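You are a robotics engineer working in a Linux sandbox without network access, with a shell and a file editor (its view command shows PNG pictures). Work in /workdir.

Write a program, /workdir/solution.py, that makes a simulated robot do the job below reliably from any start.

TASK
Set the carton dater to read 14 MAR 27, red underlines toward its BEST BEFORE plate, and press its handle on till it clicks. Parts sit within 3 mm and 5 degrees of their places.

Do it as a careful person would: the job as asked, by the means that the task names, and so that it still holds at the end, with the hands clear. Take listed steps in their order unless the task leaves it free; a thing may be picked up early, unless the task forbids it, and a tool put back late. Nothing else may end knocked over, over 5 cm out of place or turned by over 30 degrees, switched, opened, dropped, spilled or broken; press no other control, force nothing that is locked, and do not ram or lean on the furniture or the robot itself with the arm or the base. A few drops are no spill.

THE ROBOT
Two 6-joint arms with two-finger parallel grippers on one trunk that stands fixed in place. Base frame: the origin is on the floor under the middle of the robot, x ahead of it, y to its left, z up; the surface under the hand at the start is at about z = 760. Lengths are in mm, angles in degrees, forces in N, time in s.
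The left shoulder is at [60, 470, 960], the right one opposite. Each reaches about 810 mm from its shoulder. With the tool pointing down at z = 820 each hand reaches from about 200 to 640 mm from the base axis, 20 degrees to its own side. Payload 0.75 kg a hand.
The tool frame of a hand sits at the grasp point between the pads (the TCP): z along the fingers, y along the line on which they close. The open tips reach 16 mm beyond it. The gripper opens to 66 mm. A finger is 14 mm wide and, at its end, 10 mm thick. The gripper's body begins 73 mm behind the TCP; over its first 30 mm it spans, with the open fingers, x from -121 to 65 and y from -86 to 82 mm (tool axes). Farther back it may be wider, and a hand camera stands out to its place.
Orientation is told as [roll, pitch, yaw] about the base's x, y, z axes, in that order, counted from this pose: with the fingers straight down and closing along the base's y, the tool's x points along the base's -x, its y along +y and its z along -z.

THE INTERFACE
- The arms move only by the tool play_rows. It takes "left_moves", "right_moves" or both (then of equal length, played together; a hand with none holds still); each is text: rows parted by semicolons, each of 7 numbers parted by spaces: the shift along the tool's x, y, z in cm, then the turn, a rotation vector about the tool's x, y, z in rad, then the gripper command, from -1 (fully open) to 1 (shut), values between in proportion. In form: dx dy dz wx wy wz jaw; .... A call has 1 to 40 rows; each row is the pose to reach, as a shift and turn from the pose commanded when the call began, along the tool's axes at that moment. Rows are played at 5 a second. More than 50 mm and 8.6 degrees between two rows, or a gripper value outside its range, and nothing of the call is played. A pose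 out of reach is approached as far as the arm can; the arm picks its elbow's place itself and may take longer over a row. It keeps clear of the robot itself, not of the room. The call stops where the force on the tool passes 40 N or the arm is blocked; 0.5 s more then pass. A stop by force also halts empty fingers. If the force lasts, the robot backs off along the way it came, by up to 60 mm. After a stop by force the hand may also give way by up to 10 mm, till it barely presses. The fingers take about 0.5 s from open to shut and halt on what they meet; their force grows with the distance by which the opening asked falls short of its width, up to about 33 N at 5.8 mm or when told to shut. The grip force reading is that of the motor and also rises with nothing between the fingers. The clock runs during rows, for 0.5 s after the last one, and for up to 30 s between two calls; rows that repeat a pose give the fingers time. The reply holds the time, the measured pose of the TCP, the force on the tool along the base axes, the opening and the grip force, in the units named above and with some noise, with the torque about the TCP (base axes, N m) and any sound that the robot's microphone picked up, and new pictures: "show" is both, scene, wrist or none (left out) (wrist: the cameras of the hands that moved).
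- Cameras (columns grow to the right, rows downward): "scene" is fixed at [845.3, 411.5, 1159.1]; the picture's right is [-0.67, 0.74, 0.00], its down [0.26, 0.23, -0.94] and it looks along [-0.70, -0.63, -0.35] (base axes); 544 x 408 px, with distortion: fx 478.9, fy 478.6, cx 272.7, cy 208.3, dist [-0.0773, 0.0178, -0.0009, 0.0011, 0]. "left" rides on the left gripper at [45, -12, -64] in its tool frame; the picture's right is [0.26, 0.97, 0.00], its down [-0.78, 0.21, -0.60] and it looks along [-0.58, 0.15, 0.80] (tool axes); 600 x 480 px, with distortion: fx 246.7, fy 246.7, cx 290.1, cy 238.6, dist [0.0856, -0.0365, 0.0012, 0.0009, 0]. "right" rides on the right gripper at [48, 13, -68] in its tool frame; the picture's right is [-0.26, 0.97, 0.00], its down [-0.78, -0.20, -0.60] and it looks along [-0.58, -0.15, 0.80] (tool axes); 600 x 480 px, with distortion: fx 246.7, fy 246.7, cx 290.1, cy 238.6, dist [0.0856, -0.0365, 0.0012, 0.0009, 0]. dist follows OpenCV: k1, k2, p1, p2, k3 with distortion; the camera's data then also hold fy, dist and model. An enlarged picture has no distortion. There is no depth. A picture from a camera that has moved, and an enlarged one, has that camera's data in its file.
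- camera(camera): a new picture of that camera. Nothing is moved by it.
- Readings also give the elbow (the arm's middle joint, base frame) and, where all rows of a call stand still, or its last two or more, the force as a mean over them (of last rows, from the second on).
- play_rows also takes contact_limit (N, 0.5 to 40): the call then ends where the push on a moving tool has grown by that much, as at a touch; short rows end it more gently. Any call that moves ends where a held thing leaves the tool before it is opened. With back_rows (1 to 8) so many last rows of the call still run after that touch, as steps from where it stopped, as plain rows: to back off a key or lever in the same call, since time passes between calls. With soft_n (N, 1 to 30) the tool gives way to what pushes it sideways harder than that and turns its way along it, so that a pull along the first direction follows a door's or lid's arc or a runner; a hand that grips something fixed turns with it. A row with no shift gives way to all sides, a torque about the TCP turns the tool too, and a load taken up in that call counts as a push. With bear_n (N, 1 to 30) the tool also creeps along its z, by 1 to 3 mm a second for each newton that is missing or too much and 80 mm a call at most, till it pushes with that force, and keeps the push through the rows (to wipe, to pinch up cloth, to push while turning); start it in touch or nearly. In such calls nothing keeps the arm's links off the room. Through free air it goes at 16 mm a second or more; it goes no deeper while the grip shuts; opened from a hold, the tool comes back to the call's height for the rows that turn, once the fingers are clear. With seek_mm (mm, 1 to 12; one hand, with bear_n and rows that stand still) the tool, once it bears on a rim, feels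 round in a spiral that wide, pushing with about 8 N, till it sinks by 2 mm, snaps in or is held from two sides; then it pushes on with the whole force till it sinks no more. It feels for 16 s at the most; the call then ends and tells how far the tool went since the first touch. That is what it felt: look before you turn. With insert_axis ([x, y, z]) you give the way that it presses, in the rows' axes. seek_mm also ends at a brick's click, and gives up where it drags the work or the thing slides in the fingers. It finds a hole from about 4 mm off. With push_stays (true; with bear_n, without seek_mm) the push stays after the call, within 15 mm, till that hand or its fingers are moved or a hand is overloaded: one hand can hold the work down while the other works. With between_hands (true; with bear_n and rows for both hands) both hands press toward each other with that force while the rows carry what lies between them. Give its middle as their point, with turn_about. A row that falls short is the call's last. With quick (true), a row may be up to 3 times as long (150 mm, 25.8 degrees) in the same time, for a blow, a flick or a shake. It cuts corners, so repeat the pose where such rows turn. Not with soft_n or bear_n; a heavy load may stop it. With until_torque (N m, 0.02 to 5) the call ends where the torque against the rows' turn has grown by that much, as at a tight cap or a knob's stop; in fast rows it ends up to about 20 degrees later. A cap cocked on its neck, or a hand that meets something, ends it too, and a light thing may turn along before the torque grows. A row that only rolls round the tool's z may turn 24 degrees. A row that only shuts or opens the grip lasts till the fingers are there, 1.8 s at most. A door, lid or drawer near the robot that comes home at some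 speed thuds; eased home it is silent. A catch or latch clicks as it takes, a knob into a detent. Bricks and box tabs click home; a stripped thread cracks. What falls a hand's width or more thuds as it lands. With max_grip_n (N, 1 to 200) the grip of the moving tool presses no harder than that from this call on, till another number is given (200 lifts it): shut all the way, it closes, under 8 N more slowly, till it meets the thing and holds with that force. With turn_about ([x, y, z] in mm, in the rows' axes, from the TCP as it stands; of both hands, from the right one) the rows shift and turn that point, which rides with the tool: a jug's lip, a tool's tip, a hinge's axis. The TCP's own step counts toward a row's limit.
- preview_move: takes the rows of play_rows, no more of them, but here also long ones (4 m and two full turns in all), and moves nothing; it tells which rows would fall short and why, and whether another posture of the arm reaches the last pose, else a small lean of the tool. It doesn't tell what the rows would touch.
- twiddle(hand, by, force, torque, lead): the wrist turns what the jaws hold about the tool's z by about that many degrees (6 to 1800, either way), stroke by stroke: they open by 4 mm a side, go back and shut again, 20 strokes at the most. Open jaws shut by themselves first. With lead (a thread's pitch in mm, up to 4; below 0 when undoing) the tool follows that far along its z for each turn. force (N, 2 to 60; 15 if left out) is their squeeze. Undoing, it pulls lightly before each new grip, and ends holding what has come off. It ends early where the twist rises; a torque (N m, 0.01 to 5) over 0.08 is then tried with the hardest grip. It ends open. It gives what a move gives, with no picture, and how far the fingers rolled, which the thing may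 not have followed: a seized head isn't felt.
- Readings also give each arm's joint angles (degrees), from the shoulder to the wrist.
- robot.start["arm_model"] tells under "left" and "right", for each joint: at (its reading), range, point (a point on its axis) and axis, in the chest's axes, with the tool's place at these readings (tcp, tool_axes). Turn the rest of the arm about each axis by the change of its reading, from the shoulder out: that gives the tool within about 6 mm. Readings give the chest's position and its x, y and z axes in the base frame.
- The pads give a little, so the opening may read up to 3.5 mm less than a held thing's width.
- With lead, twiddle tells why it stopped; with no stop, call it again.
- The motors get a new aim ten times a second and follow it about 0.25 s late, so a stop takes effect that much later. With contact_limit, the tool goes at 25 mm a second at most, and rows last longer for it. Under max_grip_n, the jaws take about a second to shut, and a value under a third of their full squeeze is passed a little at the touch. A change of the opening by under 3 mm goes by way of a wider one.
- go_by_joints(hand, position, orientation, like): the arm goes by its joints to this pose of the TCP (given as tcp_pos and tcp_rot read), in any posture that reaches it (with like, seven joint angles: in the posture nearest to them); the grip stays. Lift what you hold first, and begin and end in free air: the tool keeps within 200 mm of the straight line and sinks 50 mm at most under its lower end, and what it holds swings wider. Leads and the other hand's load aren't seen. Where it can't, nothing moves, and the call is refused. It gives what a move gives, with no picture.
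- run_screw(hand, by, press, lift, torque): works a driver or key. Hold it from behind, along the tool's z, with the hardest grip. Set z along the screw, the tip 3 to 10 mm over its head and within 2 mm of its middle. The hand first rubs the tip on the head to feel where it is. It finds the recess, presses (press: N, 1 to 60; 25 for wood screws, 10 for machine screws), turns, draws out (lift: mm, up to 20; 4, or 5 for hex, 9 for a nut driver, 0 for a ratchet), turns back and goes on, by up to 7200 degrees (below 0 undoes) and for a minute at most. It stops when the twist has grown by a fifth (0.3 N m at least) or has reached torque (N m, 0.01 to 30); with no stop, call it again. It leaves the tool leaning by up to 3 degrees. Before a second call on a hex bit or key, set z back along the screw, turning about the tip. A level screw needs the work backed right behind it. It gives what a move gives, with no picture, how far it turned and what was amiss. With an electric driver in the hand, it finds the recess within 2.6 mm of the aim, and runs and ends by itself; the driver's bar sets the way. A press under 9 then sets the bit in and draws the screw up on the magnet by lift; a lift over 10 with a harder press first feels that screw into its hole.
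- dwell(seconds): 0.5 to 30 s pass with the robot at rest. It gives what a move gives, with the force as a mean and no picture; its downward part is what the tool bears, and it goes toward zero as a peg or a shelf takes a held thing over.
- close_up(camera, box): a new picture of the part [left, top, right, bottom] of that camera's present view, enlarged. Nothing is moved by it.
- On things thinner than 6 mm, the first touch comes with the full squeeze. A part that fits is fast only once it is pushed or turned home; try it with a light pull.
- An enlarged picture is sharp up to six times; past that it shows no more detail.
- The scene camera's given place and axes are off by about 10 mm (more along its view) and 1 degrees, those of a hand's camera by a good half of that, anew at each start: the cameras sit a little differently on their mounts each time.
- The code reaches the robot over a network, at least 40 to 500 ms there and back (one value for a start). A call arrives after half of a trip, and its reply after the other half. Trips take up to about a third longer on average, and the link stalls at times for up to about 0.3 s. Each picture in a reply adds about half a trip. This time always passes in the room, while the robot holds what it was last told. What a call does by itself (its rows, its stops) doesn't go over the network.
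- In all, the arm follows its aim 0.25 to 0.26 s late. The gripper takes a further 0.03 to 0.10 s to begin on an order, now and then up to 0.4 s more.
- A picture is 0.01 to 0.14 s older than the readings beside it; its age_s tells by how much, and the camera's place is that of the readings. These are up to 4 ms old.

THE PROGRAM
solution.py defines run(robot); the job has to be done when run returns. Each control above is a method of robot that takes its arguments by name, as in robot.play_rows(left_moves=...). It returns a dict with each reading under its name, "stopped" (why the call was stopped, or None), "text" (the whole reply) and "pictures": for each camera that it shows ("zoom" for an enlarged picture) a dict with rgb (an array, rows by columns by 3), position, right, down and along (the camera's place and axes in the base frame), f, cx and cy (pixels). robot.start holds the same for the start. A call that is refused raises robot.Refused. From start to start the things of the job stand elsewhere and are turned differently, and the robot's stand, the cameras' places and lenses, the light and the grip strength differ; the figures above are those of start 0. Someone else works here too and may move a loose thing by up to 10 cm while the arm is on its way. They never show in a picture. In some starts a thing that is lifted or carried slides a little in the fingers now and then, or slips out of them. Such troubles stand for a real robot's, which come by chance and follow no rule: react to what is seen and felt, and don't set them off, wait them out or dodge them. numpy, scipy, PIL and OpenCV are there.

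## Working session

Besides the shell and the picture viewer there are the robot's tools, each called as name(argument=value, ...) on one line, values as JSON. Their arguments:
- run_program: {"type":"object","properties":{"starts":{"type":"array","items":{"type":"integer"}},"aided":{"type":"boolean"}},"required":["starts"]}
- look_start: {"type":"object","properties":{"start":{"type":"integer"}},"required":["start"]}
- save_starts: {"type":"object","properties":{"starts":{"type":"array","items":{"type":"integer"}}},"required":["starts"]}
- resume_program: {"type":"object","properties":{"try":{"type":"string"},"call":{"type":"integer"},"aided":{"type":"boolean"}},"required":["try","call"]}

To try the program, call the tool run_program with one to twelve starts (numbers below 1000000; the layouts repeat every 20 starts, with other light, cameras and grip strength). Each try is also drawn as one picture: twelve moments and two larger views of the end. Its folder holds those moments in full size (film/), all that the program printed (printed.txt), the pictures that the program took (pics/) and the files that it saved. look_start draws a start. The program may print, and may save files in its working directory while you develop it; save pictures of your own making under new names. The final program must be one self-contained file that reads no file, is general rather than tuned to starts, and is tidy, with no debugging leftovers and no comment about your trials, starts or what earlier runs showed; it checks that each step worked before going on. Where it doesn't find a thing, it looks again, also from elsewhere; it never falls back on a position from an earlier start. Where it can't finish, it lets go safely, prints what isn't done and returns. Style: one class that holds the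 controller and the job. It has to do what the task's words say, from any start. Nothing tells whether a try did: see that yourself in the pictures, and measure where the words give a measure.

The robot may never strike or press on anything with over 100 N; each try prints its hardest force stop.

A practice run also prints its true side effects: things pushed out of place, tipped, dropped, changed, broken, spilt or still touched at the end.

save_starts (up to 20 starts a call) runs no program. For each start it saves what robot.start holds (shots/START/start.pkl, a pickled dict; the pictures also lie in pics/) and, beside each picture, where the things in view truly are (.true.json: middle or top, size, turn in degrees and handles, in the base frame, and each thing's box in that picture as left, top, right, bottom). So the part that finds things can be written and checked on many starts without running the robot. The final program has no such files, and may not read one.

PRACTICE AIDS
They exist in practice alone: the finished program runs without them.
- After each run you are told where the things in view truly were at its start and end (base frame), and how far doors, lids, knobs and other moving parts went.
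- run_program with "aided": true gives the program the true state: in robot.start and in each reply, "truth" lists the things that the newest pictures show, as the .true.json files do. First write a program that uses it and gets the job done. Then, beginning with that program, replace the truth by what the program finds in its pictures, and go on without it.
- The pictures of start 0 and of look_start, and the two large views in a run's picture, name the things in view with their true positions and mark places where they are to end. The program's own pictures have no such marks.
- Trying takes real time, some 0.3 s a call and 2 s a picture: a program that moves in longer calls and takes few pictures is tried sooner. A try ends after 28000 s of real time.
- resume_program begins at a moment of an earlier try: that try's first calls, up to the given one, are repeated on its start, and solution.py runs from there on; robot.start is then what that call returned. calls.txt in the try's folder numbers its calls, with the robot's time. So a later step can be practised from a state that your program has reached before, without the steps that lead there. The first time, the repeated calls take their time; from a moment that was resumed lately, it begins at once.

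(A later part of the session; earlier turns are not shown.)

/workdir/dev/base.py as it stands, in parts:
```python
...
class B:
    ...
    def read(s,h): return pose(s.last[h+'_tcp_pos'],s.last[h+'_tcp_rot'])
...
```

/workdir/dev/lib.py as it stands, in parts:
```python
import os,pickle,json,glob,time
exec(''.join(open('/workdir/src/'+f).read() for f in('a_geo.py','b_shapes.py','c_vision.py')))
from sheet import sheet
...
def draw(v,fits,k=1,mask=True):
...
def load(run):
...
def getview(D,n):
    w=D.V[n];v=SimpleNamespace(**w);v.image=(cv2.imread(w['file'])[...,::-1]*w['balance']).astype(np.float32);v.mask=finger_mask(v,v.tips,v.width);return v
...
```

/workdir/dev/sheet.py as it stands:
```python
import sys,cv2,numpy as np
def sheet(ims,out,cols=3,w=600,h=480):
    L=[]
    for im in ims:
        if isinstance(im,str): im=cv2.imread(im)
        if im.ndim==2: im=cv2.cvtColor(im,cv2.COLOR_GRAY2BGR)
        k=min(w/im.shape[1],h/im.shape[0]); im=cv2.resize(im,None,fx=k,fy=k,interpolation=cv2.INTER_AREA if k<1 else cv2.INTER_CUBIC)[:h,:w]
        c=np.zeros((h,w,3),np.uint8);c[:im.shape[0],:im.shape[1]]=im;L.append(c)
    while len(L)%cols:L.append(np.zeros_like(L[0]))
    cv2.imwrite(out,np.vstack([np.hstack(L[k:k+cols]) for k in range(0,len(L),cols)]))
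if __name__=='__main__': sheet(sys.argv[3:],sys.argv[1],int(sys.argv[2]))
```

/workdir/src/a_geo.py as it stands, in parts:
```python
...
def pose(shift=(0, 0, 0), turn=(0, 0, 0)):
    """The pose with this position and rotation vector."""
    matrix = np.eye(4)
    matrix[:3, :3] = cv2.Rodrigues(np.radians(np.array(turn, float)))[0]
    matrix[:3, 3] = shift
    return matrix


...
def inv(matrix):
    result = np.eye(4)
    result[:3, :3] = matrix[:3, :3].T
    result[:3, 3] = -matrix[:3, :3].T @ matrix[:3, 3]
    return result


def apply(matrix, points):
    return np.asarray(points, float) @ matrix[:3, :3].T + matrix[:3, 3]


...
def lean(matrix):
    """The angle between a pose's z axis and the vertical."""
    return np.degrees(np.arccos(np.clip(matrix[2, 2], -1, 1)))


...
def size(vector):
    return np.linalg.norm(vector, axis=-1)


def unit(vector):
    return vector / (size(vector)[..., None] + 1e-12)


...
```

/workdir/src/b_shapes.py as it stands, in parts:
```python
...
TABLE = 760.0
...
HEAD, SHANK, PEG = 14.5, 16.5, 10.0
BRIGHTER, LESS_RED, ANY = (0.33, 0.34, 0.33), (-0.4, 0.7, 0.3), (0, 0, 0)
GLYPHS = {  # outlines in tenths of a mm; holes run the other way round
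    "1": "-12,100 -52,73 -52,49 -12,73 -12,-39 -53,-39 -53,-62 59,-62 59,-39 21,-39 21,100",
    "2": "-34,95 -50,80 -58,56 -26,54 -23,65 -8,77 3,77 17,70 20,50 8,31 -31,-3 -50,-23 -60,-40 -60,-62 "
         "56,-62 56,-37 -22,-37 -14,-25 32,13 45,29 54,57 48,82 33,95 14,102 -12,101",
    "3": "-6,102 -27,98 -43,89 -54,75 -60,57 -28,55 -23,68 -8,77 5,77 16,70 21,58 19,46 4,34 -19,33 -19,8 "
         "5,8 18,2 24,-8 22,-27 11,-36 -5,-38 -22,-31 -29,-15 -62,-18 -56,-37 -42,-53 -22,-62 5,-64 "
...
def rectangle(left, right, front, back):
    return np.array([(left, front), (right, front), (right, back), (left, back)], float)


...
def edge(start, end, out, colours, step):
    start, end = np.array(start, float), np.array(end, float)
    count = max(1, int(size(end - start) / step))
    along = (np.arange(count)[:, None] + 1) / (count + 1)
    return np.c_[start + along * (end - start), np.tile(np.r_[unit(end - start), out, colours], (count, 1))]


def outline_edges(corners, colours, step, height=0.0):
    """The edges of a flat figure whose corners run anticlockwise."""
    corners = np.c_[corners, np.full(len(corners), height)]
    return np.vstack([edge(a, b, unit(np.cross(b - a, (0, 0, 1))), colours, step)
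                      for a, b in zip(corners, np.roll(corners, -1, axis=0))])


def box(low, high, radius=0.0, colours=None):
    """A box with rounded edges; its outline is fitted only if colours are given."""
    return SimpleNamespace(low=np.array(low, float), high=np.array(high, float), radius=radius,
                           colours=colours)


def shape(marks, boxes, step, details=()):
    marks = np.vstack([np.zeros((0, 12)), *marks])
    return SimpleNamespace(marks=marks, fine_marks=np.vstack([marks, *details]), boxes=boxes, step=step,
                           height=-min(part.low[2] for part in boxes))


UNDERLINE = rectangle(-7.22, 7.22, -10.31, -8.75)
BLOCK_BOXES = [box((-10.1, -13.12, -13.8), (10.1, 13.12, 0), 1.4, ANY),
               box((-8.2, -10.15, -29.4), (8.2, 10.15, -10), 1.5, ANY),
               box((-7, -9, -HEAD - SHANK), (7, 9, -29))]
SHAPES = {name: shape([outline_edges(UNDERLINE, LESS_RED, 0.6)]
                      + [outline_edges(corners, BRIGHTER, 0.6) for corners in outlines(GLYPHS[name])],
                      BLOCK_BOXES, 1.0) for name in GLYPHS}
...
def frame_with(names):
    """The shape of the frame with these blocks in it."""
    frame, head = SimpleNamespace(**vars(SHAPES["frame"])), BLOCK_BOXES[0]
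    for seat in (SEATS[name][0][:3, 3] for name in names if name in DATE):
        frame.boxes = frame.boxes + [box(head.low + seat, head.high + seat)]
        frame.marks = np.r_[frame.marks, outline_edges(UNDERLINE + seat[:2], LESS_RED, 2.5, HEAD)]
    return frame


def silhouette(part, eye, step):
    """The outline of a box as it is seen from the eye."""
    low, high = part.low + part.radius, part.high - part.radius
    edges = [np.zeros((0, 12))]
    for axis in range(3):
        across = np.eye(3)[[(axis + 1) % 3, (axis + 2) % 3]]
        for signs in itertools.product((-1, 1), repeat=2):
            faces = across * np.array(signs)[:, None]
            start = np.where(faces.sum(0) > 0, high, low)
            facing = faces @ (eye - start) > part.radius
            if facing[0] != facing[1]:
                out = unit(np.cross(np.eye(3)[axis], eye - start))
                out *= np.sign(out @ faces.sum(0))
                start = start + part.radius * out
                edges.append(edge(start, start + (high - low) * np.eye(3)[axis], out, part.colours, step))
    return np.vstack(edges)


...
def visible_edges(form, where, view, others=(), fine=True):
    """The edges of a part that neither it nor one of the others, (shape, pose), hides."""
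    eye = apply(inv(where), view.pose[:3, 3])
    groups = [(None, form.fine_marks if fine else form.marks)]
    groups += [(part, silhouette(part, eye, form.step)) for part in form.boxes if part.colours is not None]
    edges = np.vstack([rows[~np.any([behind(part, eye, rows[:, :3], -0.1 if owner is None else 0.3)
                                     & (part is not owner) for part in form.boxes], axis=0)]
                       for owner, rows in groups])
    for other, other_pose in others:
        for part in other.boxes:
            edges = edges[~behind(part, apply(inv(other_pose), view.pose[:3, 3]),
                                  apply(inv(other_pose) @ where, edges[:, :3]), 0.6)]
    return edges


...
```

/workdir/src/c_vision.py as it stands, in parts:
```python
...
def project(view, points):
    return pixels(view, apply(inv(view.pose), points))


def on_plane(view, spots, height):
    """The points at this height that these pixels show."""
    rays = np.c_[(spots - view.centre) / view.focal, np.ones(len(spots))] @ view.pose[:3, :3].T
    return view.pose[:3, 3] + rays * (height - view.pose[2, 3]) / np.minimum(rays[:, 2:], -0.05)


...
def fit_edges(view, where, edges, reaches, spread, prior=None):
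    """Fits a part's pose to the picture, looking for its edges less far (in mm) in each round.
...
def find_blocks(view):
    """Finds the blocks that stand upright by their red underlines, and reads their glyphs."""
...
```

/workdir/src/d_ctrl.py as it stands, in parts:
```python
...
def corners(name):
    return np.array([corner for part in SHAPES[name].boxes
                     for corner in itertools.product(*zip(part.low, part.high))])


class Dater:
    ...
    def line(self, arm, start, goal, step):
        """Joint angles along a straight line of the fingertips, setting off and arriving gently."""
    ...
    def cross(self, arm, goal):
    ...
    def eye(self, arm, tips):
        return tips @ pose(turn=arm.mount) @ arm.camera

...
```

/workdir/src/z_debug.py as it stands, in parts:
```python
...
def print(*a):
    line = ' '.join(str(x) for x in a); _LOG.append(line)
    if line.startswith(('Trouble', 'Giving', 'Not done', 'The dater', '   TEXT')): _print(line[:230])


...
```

View /workdir/dev/b.png

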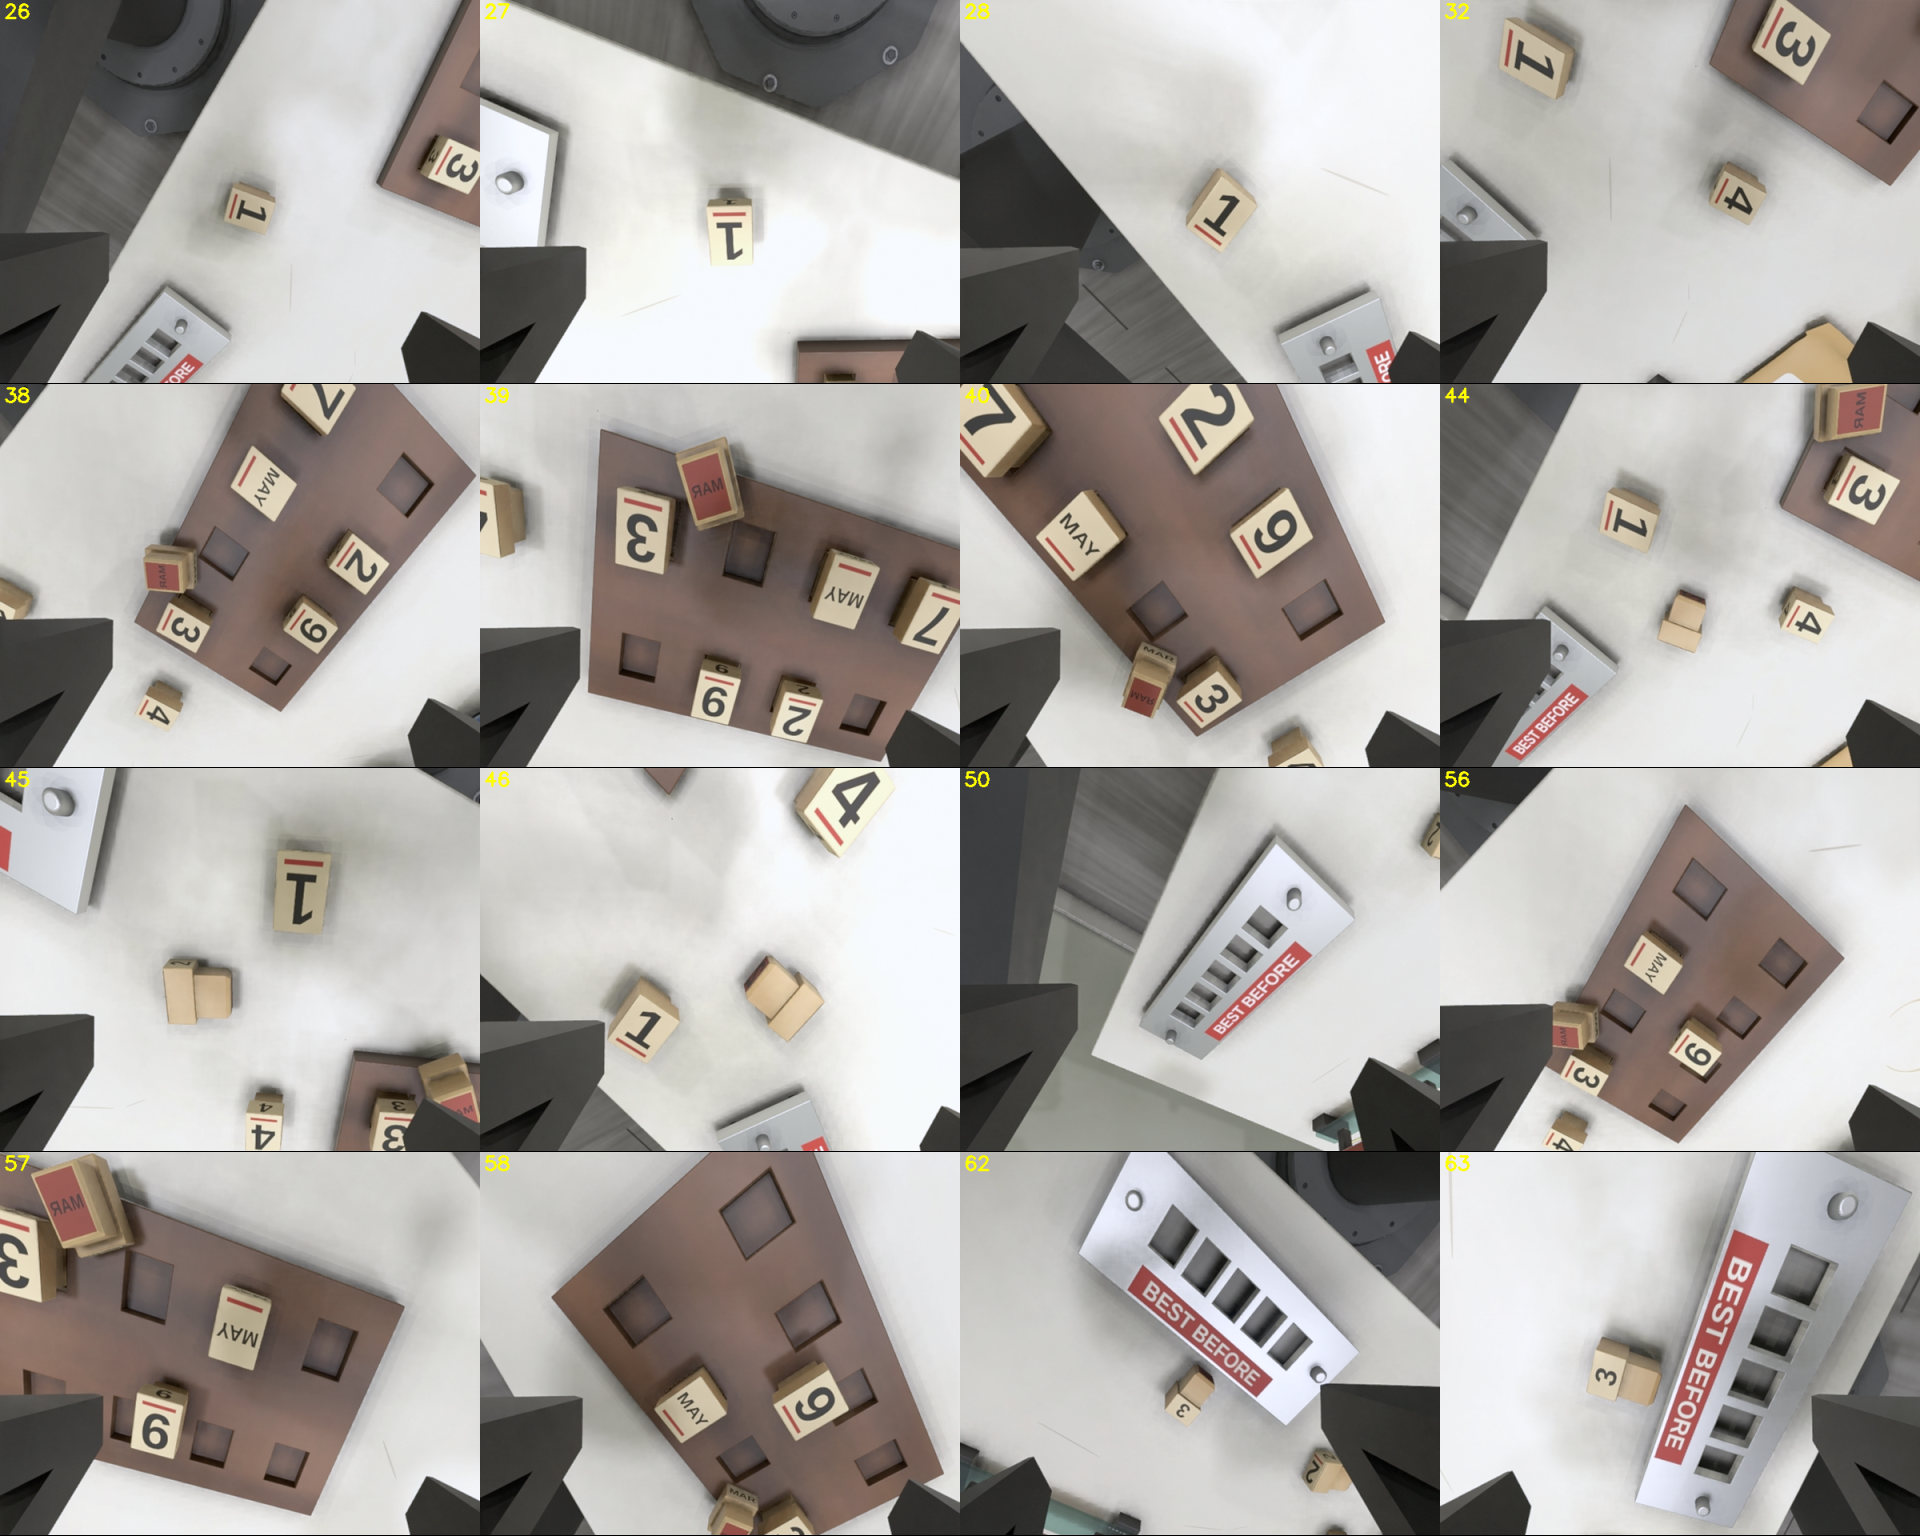

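View /workdir/dev/a.png

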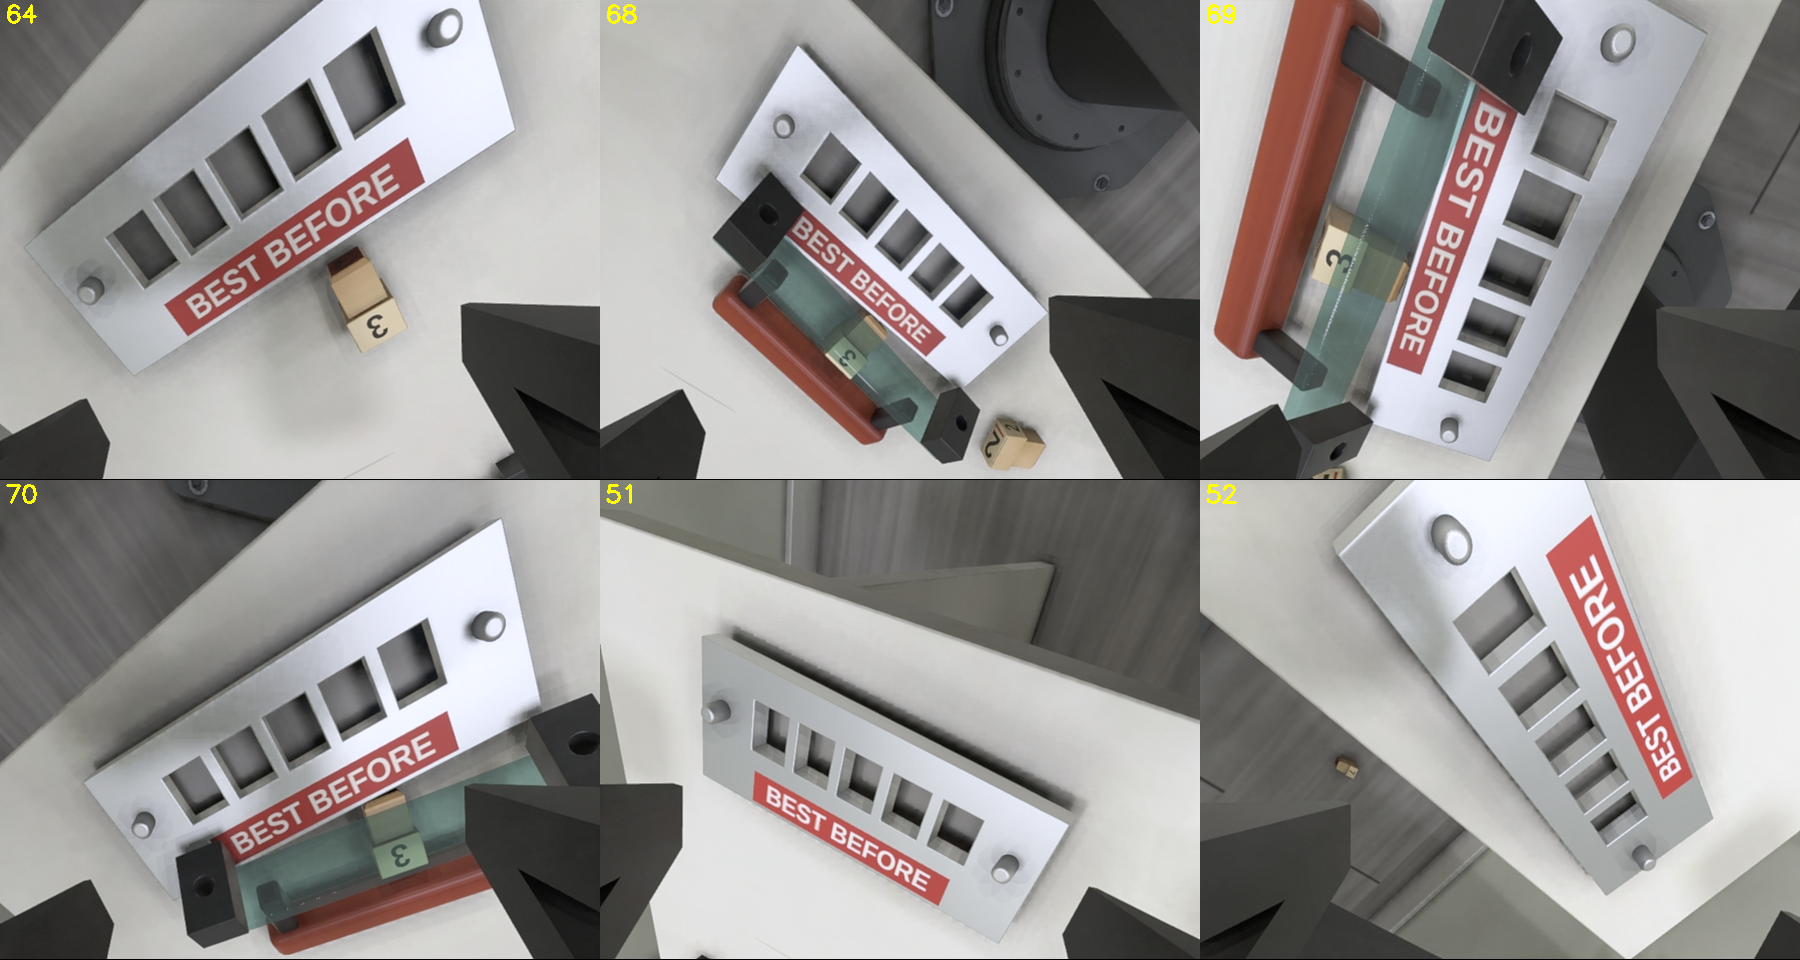

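```bash
cd /workdir/src; cp -r /workdir/src /workdir/dev/src_016; python - <<'E'
s=open('b_shapes.py').read()
s=s.replace('''BLOCK_BOXES = [box((-10.1, -13.12, -13.8), (10.1, 13.12, 0), 1.4, ANY),
               box((-8.2, -10.15, -29.4), (8.2, 10.15, -10), 1.5, ANY),
               box((-7, -9, -HEAD - SHANK), (7, 9, -29))]
SHAPES = {name: shape([outline_edges(UNDERLINE, LESS_RED, 0.6)]
''','''RUBBER = outline_edges(rectangle(-7, 7, -9, 9), LESS_RED, 1.0, -HEAD - SHANK)
BLOCK_BOXES = [box((-10.1, -13.12, -13.8), (10.1, 13.12, 0), 1.4, ANY),
               box((-8.2, -10.15, -29.4), (8.2, 10.15, -10), 1.5, ANY),
               box((-7.5, -9.5, -HEAD - SHANK), (7.5, 9.5, -29))]
SHAPES = {name: shape([outline_edges(UNDERLINE, LESS_RED, 0.6), RUBBER]
''')
s=s.replace('''def silhouette(part, eye, step):
    """The outline of a box as it is seen from the eye."""
''','''def corners(boxes, margin=0.0):
    return np.array([corner for part in boxes
                     for corner in itertools.product(*zip(part.low - margin, part.high + margin))])


def silhouette(part, eye, step, creases):
    """The outline of a box as it is seen from the eye, and if asked the creases within it."""
''')
s=s.replace('''            if facing[0] != facing[1]:
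                out = unit(np.cross(np.eye(3)[axis], eye - start))
                out *= np.sign(out @ faces.sum(0))
                start = start + part.radius * out
                edges.append(edge(start, start + (high - low) * np.eye(3)[axis], out, part.colours, step))
''','''            if facing[0] != facing[1] or (creases and facing[0]):
                out = unit(np.cross(np.eye(3)[axis], eye - start))
                out *= np.sign(out @ faces.sum(0))
                start = start + part.radius * (unit(faces.sum(0)) if facing.all() else out)
                edges.append(edge(start, start + (high - low) * np.eye(3)[axis], out, part.colours, step))
''')
s=s.replace('''    groups += [(part, silhouette(part, eye, form.step)) for part in form.boxes if part.colours is not None]
''','''    groups += [(part, silhouette(part, eye, form.step, part.colours is ANY and lean(where) > 50))
               for part in form.boxes if part.colours is not None]
''')
open('b_shapes.py','w').write(s)
s=open('c_vision.py').read()
s=s.rstrip('\n')+'''


TUMBLES = Rotation.random(6000, random_state=0).as_matrix()
COMPASS = np.array([(np.cos(angle), np.sin(angle)) for angle in np.radians(np.arange(0, 360, 15))])
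BLOCK_MIDDLE = np.array([0, 0, -14.0])
BLOCK_REACHES = (COMPASS @ TUMBLES[:, :2] @ (corners(BLOCK_BOXES, -1.2) - BLOCK_MIDDLE).T).max(2) + 1.3


def tumbled_poses(view, contour):
    """The poses of a block, well apart from each other, whose outlines come nearest to this one."""
    rays = np.c_[(contour - view.centre) / view.focal, np.ones(len(contour))]
    facing = pose(turn=np.degrees(np.cross((0, 0, 1), unit(rays.mean(0)))))
    rays = rays @ facing[:3, :3]
    reaches = (rays[:, :2] / rays[:, 2:] @ COMPASS.T).max(0)
    centring = COMPASS @ np.linalg.pinv(COMPASS)
    seen, models = reaches - reaches @ centring, BLOCK_REACHES - BLOCK_REACHES @ centring
    distances = models @ seen / (seen @ seen)
    chosen = []
    for index in np.argsort(size(models - distances[:, None] * seen))[:250]:
        if len(chosen) < 24 and all(np.sum(TUMBLES[index] * TUMBLES[other]) < 2.88 for other in chosen):
            chosen.append(index)
            where = pose(np.r_[np.linalg.pinv(COMPASS) @ (reaches * distances[index] - BLOCK_REACHES[index]),
                               distances[index]])
            where[:3, :3] = TUMBLES[index]
            yield view.pose @ facing @ where @ pose(-BLOCK_MIDDLE)


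def fallen_blocks(view, others):
    """Guesses at the pose of a block that lies anyhow, from wood-coloured patches that are no known part."""
    red, green, blue = cv2.GaussianBlur(view.image, (0, 0), 0.8).transpose(2, 0, 1)
    wood = ((red - blue > 0.13 * red + 4) & (green - blue > 0.42 * (red - blue)) & (view.mask == 0)).astype(np.uint8)
    for form, where in others:
        for part in (part for part in form.boxes if part.colours is ANY):
            spots = project(view, apply(where, corners([part], 1.0)))
            cv2.fillConvexPoly(wood, cv2.convexHull(spots.astype(np.int32)), 0)
    wood = cv2.morphologyEx(wood, cv2.MORPH_OPEN, np.ones((3, 3)))
    wood = cv2.morphologyEx(wood, cv2.MORPH_CLOSE, np.ones((3, 3)))
    for contour in cv2.findContours(wood, cv2.RETR_EXTERNAL, cv2.CHAIN_APPROX_NONE)[0]:
        ground = on_plane(view, contour[:, 0].astype(float), TABLE + 20)[:, :2].astype(np.float32)
        if 300 < cv2.contourArea(cv2.convexHull(ground)) < 1600:
            yield from tumbled_poses(view, contour[:, 0])
'''
open('c_vision.py','w').write(s)
s=open('b_shapes.py').read()
s=s.replace("frame.boxes + [box(head.low + seat, head.high + seat)]","frame.boxes + [box(head.low + seat, head.high + seat, wooden=True)]") if False else s
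E
cd ../dev; cat > t40.py <<'E'
from lib import *
import sys
D=load('017_start26');L=[]
cases=[(39,'MAR'),(38,'MAR'),(40,'MAR'),(57,'MAR'),(44,'2'),(45,'2'),(46,'2'),(68,'2'),(62,'3'),(63,'3'),(64,'3'),(58,'9')]
for n,name in cases:
    v=getview(D,n);t0=time.time()
    others=[(SHAPES[k],w) for k,w in v.things.items()]+[(SHAPES[b.name],b.pose) for b in find_blocks(v) if b.name!=name and b.name not in v.things]
    fits=[]
    for g in fallen_blocks(v,others):
        f=SimpleNamespace(pose=g)
        for reaches in((2.5,1.5),(1.0,0.6,0.4)):
            f=fit_edges(v,f.pose,visible_edges(SHAPES[name],f.pose,v,others),reaches,(8,8,8,10,10,10),g)
        f.low=apply(f.pose,corners(BLOCK_BOXES))[:,2].min()-TABLE;fits.append(f)
    fits.sort(key=lambda f:-f.count*f.score**2)
    print(n,name,len(fits),'%.1fs'%(time.time()-t0))
    for f in fits[:4]: print('    sc %.2f n %d low %.1f'%(f.score,f.count,f.low),apply(f.pose,(0,0,-15.5)),'axis',f.pose[:3,2],'x',f.pose[:3,0])
    im=draw(v,fits[:1],2,False)
    c=project(v,apply(fits[0].pose,(0,0,-15)))*2 if fits else np.array([600,480])
    im=cv2.getRectSubPix(im,(400,400),tuple(map(float,c)));cv2.putText(im,str(n),(5,22),0,.8,(0,255,255),2);L.append(im)
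sheet(L,'a.png',4,400,400)
E
python t40.py
```

```text
39 MAR 48 6.9s
    sc 0.67 n 129 low 12.6 [325.77  75.54 788.44] axis [ 0.02 -0.01 -1.  ] x [ 0.76 -0.65  0.02]
    sc 0.62 n 146 low -21.1 [328.82  73.83 753.19] axis [-0.65 -0.76  0.05] x [-0.75  0.65  0.14]
    sc 0.57 n 131 low 10.5 [327.91  78.51 790.26] axis [-0.14 -0.3  -0.94] x [-0.75  0.65 -0.09]
    sc 0.92 n 49 low -35.4 [330.34  74.04 742.85] axis [-0.45 -0.53 -0.72] x [ 0.47  0.54 -0.69]
38 MAR 48 4.1s
    sc 0.45 n 160 low -198.4 [ 253.02 -151.43  579.62] axis [-0.37  0.91 -0.18] x [-0.55 -0.06  0.84]
    sc 0.89 n 34 low -28.8 [326.95  72.2  747.46] axis [ 0.68  0.73 -0.09] x [ 0.73 -0.65  0.2 ]
    sc 0.40 n 143 low -201.9 [ 254.2  -153.51  578.29] axis [-0.43  0.85 -0.3 ] x [-0.49 -0.5  -0.72]
    sc 0.38 n 130 low -200.7 [ 253.68 -153.8   578.65] axis [-0.42  0.88 -0.23] x [0.52 0.44 0.74]
40 MAR 48 5.3s
    sc 0.81 n 164 low 7.2 [323.67  73.56 783.41] axis [ 0.04  0.03 -1.  ] x [-0.76  0.65 -0.01]
    sc 0.79 n 160 low 7.1 [323.63  73.53 783.3 ] axis [ 0.04  0.03 -1.  ] x [ 0.76 -0.65  0.01]
    sc 0.73 n 140 low -0.8 [323.39  73.34 779.52] axis [ 0.37  0.44 -0.82] x [ 0.76 -0.65 -0.01]
    sc 0.72 n 141 low 3.0 [324.01  73.89 781.58] axis [ 0.17  0.21 -0.96] x [-0.76  0.65  0.01]
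57 MAR 24 1.9s
    sc 0.64 n 114 low 3.4 [327.47  73.01 779.89] axis [ 0.    0.06 -1.  ] x [-0.76  0.65  0.04]
    sc 0.53 n 116 low 13.7 [324.53  75.43 792.79] axis [ 0.24 -0.06 -0.97] x [0.61 0.78 0.1 ]
    sc 0.45 n 119 low 26.8 [319.73  80.22 804.83] axis [0.04 0.25 0.97] x [-0.74  0.66 -0.14]
    sc 0.51 n 89 low 7.4 [326.25  73.47 783.53] axis [-0.    0.04 -1.  ] x [ 0.79 -0.61 -0.03]
44 2 48 3.3s
    sc 0.94 n 222 low -1.9 [337.38 -53.7  768.74] axis [ 0.35 -0.92  0.16] x [ 0.09 -0.13 -0.99]
    sc 0.88 n 184 low -4.6 [337.98 -54.72 765.51] axis [ 0.35 -0.93  0.14] x [-0.05  0.13  0.99]
    sc 0.82 n 195 low -6.2 [338.96 -55.42 765.99] axis [ 0.35 -0.9   0.26] x [ 0.16 -0.21 -0.96]
    sc 0.82 n 195 low -6.2 [338.97 -55.37 765.94] axis [ 0.35 -0.9   0.25] x [-0.17  0.2   0.97]
45 2 72 6.1s
    sc 0.91 n 205 low 0.0 [336.97 -53.53 770.06] axis [ 0.35 -0.93  0.13] x [-0.06  0.12  0.99]
    sc 0.81 n 160 low 2.5 [336.05 -52.91 772.64] axis [ 0.34 -0.93  0.13] x [ 0.06 -0.12 -0.99]
    sc 0.75 n 167 low -4.7 [338.46 -53.85 765.95] axis [ 0.35 -0.93  0.12] x [-0.02 -0.13 -0.99]
    sc 0.72 n 160 low -10.5 [338.84 -53.88 765.05] axis [ 0.34 -0.93  0.13] x [-0.89 -0.28  0.36]
46 2 24 3.0s
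    sc 0.82 n 189 low -0.3 [337.46 -52.86 770.34] axis [ 0.35 -0.92  0.18] x [-0.05  0.17  0.98]
    sc 0.81 n 187 low -0.2 [337.46 -52.85 770.38] axis [ 0.35 -0.92  0.18] x [ 0.05 -0.17 -0.98]
    sc 0.61 n 238 low 0.7 [337.48 -51.74 776.57] axis [ 0.31 -0.81  0.5 ] x [0.03 0.54 0.84]
    sc 0.60 n 234 low 0.7 [337.46 -51.71 776.64] axis [ 0.32 -0.8   0.5 ] x [-0.03 -0.54 -0.84]
68 2 24 2.1s
    sc 0.83 n 303 low 1.2 [336.67 -54.88 771.26] axis [ 0.34 -0.93  0.11] x [ 0.05 -0.1  -0.99]
    sc 0.57 n 203 low -11.3 [341.37 -46.21 760.03] axis [ 0.43 -0.9  -0.01] x [-0.07 -0.04  1.  ]
    sc 0.51 n 182 low -7.7 [338.91 -51.57 767.14] axis [ 0.49 -0.86 -0.12] x [ 0.16  0.22 -0.96]
    sc 0.50 n 180 low -0.2 [336.74 -54.19 770.98] axis [ 0.3  -0.93  0.2 ] x [-0.1   0.18  0.98]
62 3 48 3.7s
    sc 0.95 n 212 low -0.1 [ 342.43 -178.8   772.95] axis [ 0.99 -0.1   0.03] x [-0.1  -0.99  0.  ]
    sc 0.94 n 210 low -1.3 [ 342.72 -178.56  771.86] axis [ 0.99 -0.1   0.02] x [ 0.1   0.99 -0.  ]
    sc 0.63 n 146 low -23.8 [ 347.18 -173.64  751.33] axis [ 0.97 -0.03 -0.25] x [ 0.24 -0.13  0.96]
    sc 0.63 n 142 low -14.0 [ 345.72 -175.99  761.31] axis [ 0.98 -0.12 -0.14] x [-0.11 -0.99  0.02]
63 3 24 1.3s
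    sc 0.85 n 188 low 1.2 [ 342.11 -179.33  774.59] axis [ 0.99 -0.1  -0.02] x [-0.1 -1.   0. ]
    sc 0.68 n 162 low -12.6 [ 341.5  -175.96  763.4 ] axis [ 0.96 -0.04 -0.26] x [-0.25  0.19 -0.95]
    sc 0.75 n 126 low -1.2 [ 342.39 -178.78  775.3 ] axis [ 1.   -0.09  0.  ] x [-0.08 -0.84 -0.54]
    sc 0.72 n 121 low 0.4 [ 342.51 -179.04  776.77] axis [ 1.   -0.08  0.02] x [0.06 0.86 0.51]
64 3 24 1.3s
    sc 0.87 n 186 low -5.1 [ 346.31 -179.66  767.6 ] axis [ 0.98 -0.09  0.16] x [ 0.09  1.   -0.  ]
    sc 0.70 n 156 low -12.0 [ 345.45 -179.57  765.62] axis [ 0.94 -0.09 -0.34] x [0.1  0.99 0.01]
    sc 0.71 n 151 low -11.5 [ 345.68 -179.59  764.95] axis [ 0.97 -0.1  -0.23] x [-0.1  -0.99 -0.01]
    sc 0.70 n 150 low -8.6 [ 345.07 -179.29  766.74] axis [ 0.99 -0.08 -0.14] x [0.08 1.   0.02]
58 9 48 2.8s
    sc 0.50 n 94 low 11.7 [376.82 129.04 787.02] axis [0.95 0.32 0.03] x [-0.14  0.49 -0.86]
    sc 0.46 n 101 low 24.0 [376.17 137.46 802.51] axis [ 0.19 -0.58 -0.79] x [ 0.25 -0.75  0.61]
    sc 0.47 n 97 low 12.5 [377.67 133.8  793.7 ] axis [ 0.35 -0.29 -0.89] x [0.89 0.4  0.22]
    sc 0.48 n 90 low 10.7 [376.97 128.67 785.87] axis [0.95 0.32 0.03] x [ 0.14 -0.47  0.87]
```

View /workdir/dev/a.png

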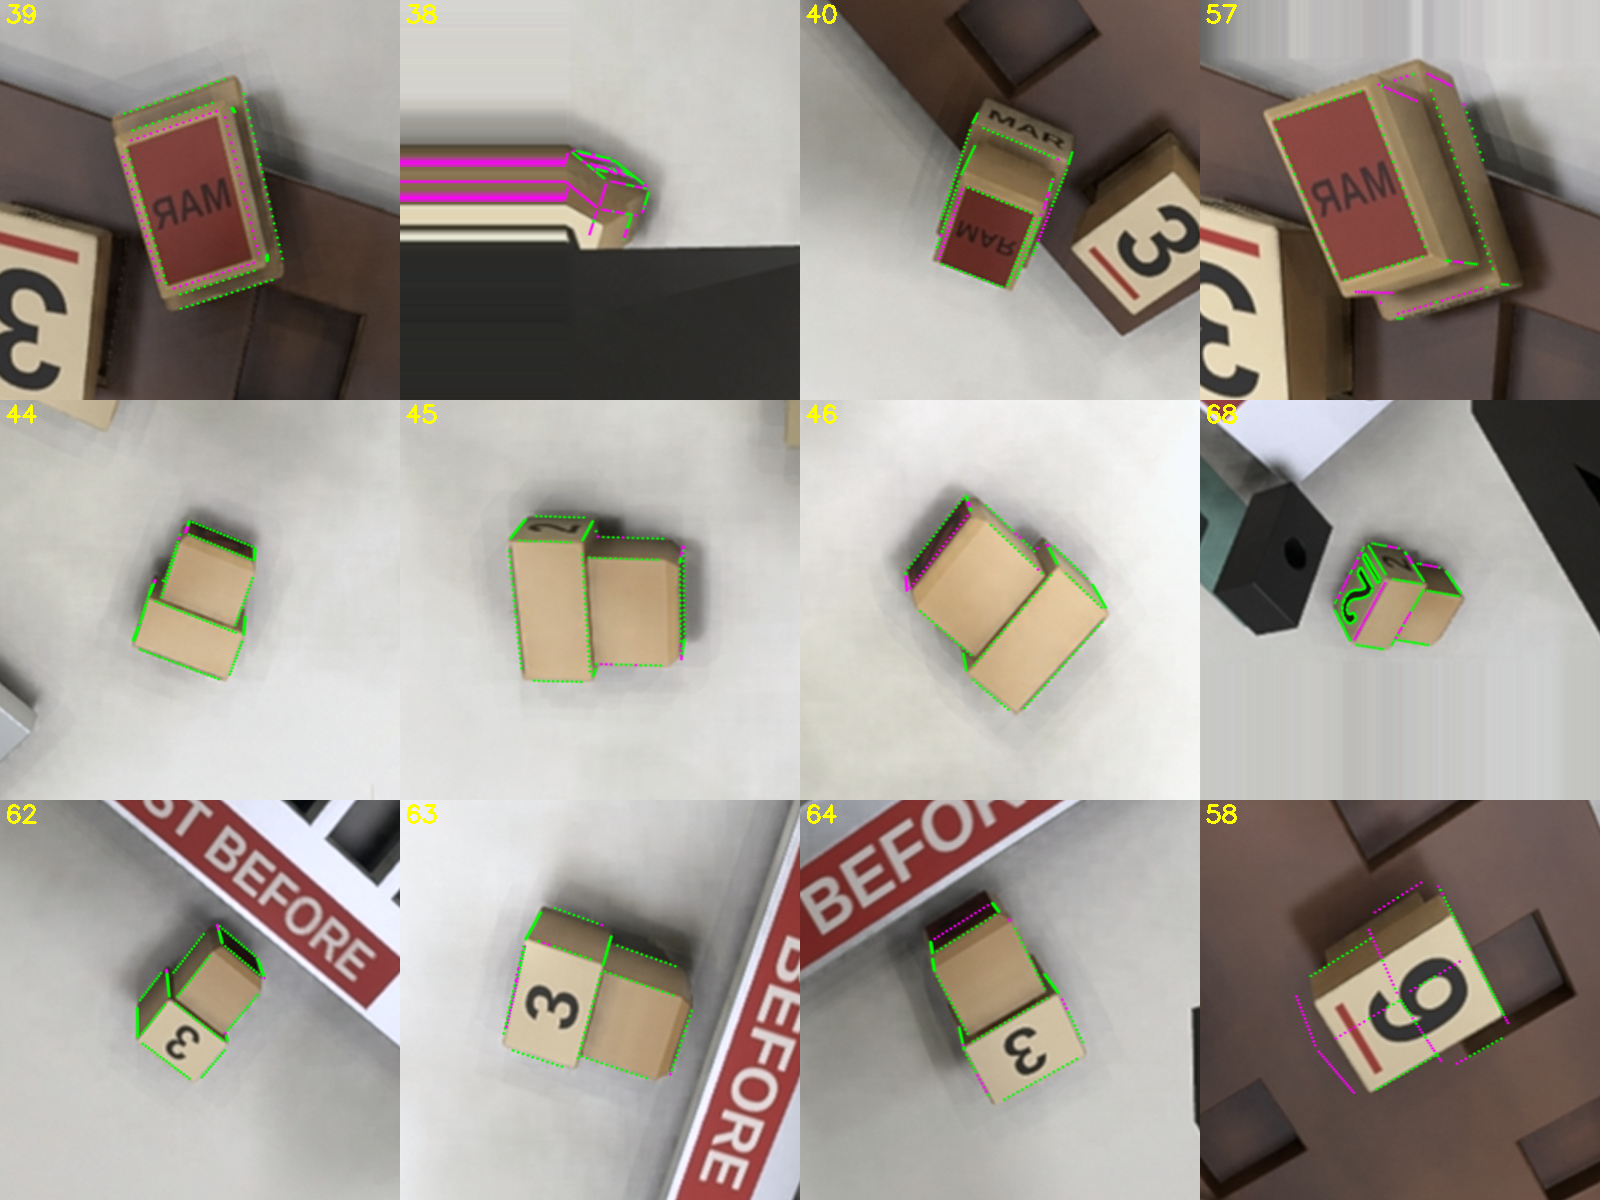

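```bash
cd /workdir/dev; cat > t41.py <<'E'
from lib import *
D=load('017_start26');L=[]
def best(n,name):
    v=getview(D,n)
    others=[(SHAPES[k],w) for k,w in v.things.items()]+[(SHAPES[b.name],b.pose) for b in find_blocks(v) if b.name!=name and b.name not in v.things]
    fits=[]
    for g in fallen_blocks(v,others):
        f=SimpleNamespace(pose=g)
        for reaches in((2.5,1.5),(1.0,0.6,0.4)):
            f=fit_edges(v,f.pose,visible_edges(SHAPES[name],f.pose,v,others),reaches,(8,8,8,10,10,10),g)
        fits.append(f)
    return v,max(fits,key=lambda f:f.count*f.score**2)
k=16
for n,name,ax,off in((45,'2',0,8.2),(46,'2',0,8.2),(63,'3',1,10.15),(64,'3',1,10.15),(39,'MAR',2,-31),(57,'MAR',2,-31)):
    v,f=best(n,name);eye=apply(inv(f.pose),v.pose[:3,3])
    a=np.arange(-16,16,1/k);b=np.arange(-36,2,1/k) if ax<2 else np.arange(-19,19,1/k)
    A,B=np.meshgrid(a,b);C=np.full_like(A,off*np.sign(eye[ax]) if ax<2 else off)
    P=np.dstack([(C,A,B),(A,C,B),(A,B,C)][ax])
    sp=project(v,apply(f.pose,P)).astype(np.float32)
    im=cv2.remap(v.image,sp[...,0],sp[...,1],cv2.INTER_CUBIC);im=((im-60)*1.5).clip(0,255).astype(np.uint8)[...,::-1].copy()
    for x in range(-15,16):
        cv2.line(im,(int((x+16)*k),0),(int((x+16)*k),14 if x%5==0 else 6),(255,0,0))
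        for y in range(int(b[0]),int(b[-1])): 
            if x%5==0 or y%5==0: cv2.circle(im,(int((x+16)*k),int((y-b[0])*k)),1,(255,0,0),-1)
    for y in range(-35,20,5): cv2.putText(im,str(y),(2,int((y-b[0])*k)),0,.4,(0,0,255))
    L.append(im)
sheet(L,'a.png',3,32*k,38*k)
E
python t41.py
```

```text
(no output)
```

View /workdir/dev/a.png

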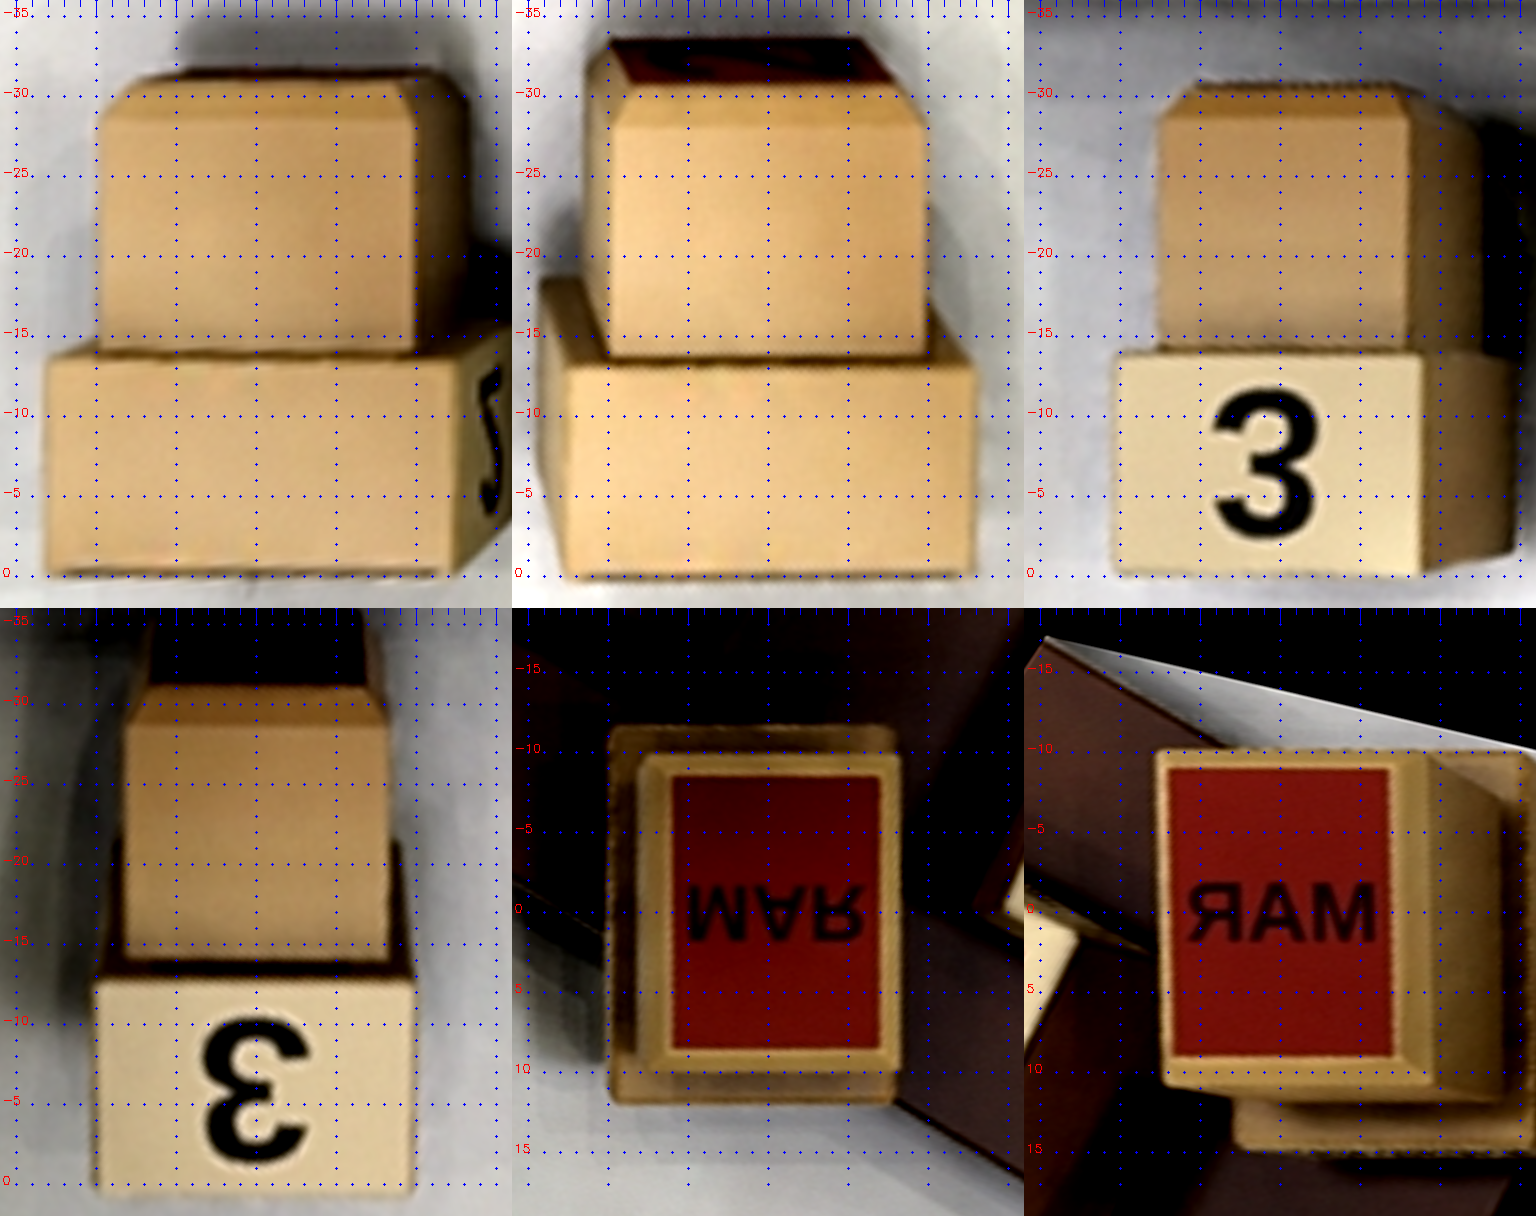

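```bash
cd /workdir/src; python - <<'E'
s=open('b_shapes.py').read()
s=s.replace('''RUBBER = outline_edges(rectangle(-7, 7, -9, 9), LESS_RED, 1.0, -HEAD - SHANK)''','''RUBBER = outline_edges(rectangle(-6.5, 6.5, -8.5, 8.5), LESS_RED, 1.0, -HEAD - SHANK)''')
s=s.replace('''               box((-8.2, -10.15, -29.4), (8.2, 10.15, -10), 1.5, ANY),
               box((-7.5, -9.5, -HEAD - SHANK), (7.5, 9.5, -29))]''','''               box((-8.05, -10.05, -28.6), (8.05, 10.05, -10), 0.4, ANY),
               box((-6.8, -8.8, -HEAD - SHANK), (6.8, 8.8, -28.6), 0.1, ANY)]''')
open('b_shapes.py','w').write(s)
E
cd ../dev; cat > t42.py <<'E'
from lib import *
import sys
# held / standing block fits under several shank models
V={'old':[box((-8.2,-10.15,-29.4),(8.2,10.15,-10),1.5,ANY),box((-7,-9,-31),(7,9,-29))],
   'two':[box((-8.05,-10.05,-28.6),(8.05,10.05,-10),.4,ANY),box((-6.8,-8.8,-31),(6.8,8.8,-28.6),.1,ANY)],
   'round':[box((-8.05,-10.05,-31),(8.05,10.05,-10),2.8,ANY)],
   'sharp':[box((-8.05,-10.05,-28.6),(8.05,10.05,-10),.4,ANY),box((-6.8,-8.8,-31),(6.8,8.8,-28.6))]}
H={'h0':BLOCK_BOXES[0],'h1':box((-10.02,-13.03,-14),(10.02,13.03,0),1.0,ANY)}
rows=[]
for r in sys.argv[1:]:
    D=load(r)
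    for n,name,f in D.fits:
        if name not in GLYPHS or D.V[n]['holds']!=name: continue
        v=getview(D,n);eye=unit(apply(inv(f.pose),v.pose[:3,3])-(0,0,-28));row=[np.degrees(np.arccos(eye[2]))]
        for h in H:
          for k in V:
            form=shape([SHAPES[name].marks],[H[h]]+V[k],1.0);g=f
            for _ in range(2): g=fit_edges(v,g.pose,visible_edges(form,g.pose,v),(0.7,0.4,0.4),(4,4,4,3,3,3),f.pose)
            row+=[g.score,(apply(inv(v.pose),g.pose[:3,3])-apply(inv(v.pose),f.pose[:3,3]))[2]]
        rows.append(row)
rows=np.array(rows);print([h+k for h in H for k in V])
for lo,hi in((0,20),(20,30),(30,40),(40,50),(50,70)):
    m=(rows[:,0]>=lo)&(rows[:,0]<hi)
    if m.any(): print(lo,hi,m.sum(),'score',rows[m,1::2].mean(0).round(3),'depth',rows[m,2::2].mean(0))
E
python t42.py 016_start4 016_start7 014_start0 014_start3 014_start8 014_start2
```

```text
['h0old', 'h0two', 'h0round', 'h0sharp', 'h1old', 'h1two', 'h1round', 'h1sharp']
0 20 15 score [0.92 0.92 0.93 0.92 0.91 0.91 0.91 0.91] depth [0.44 0.38 0.43 0.38 0.52 0.57 0.52 0.57]
20 30 73 score [0.99 0.99 0.98 0.99 0.99 0.99 0.97 0.99] depth [0.49 0.44 0.5  0.44 0.89 0.83 0.91 0.83]
30 40 32 score [0.99 0.98 0.95 0.98 0.99 0.99 0.96 0.99] depth [0.61 0.47 0.57 0.47 1.14 1.08 1.11 1.08]
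```

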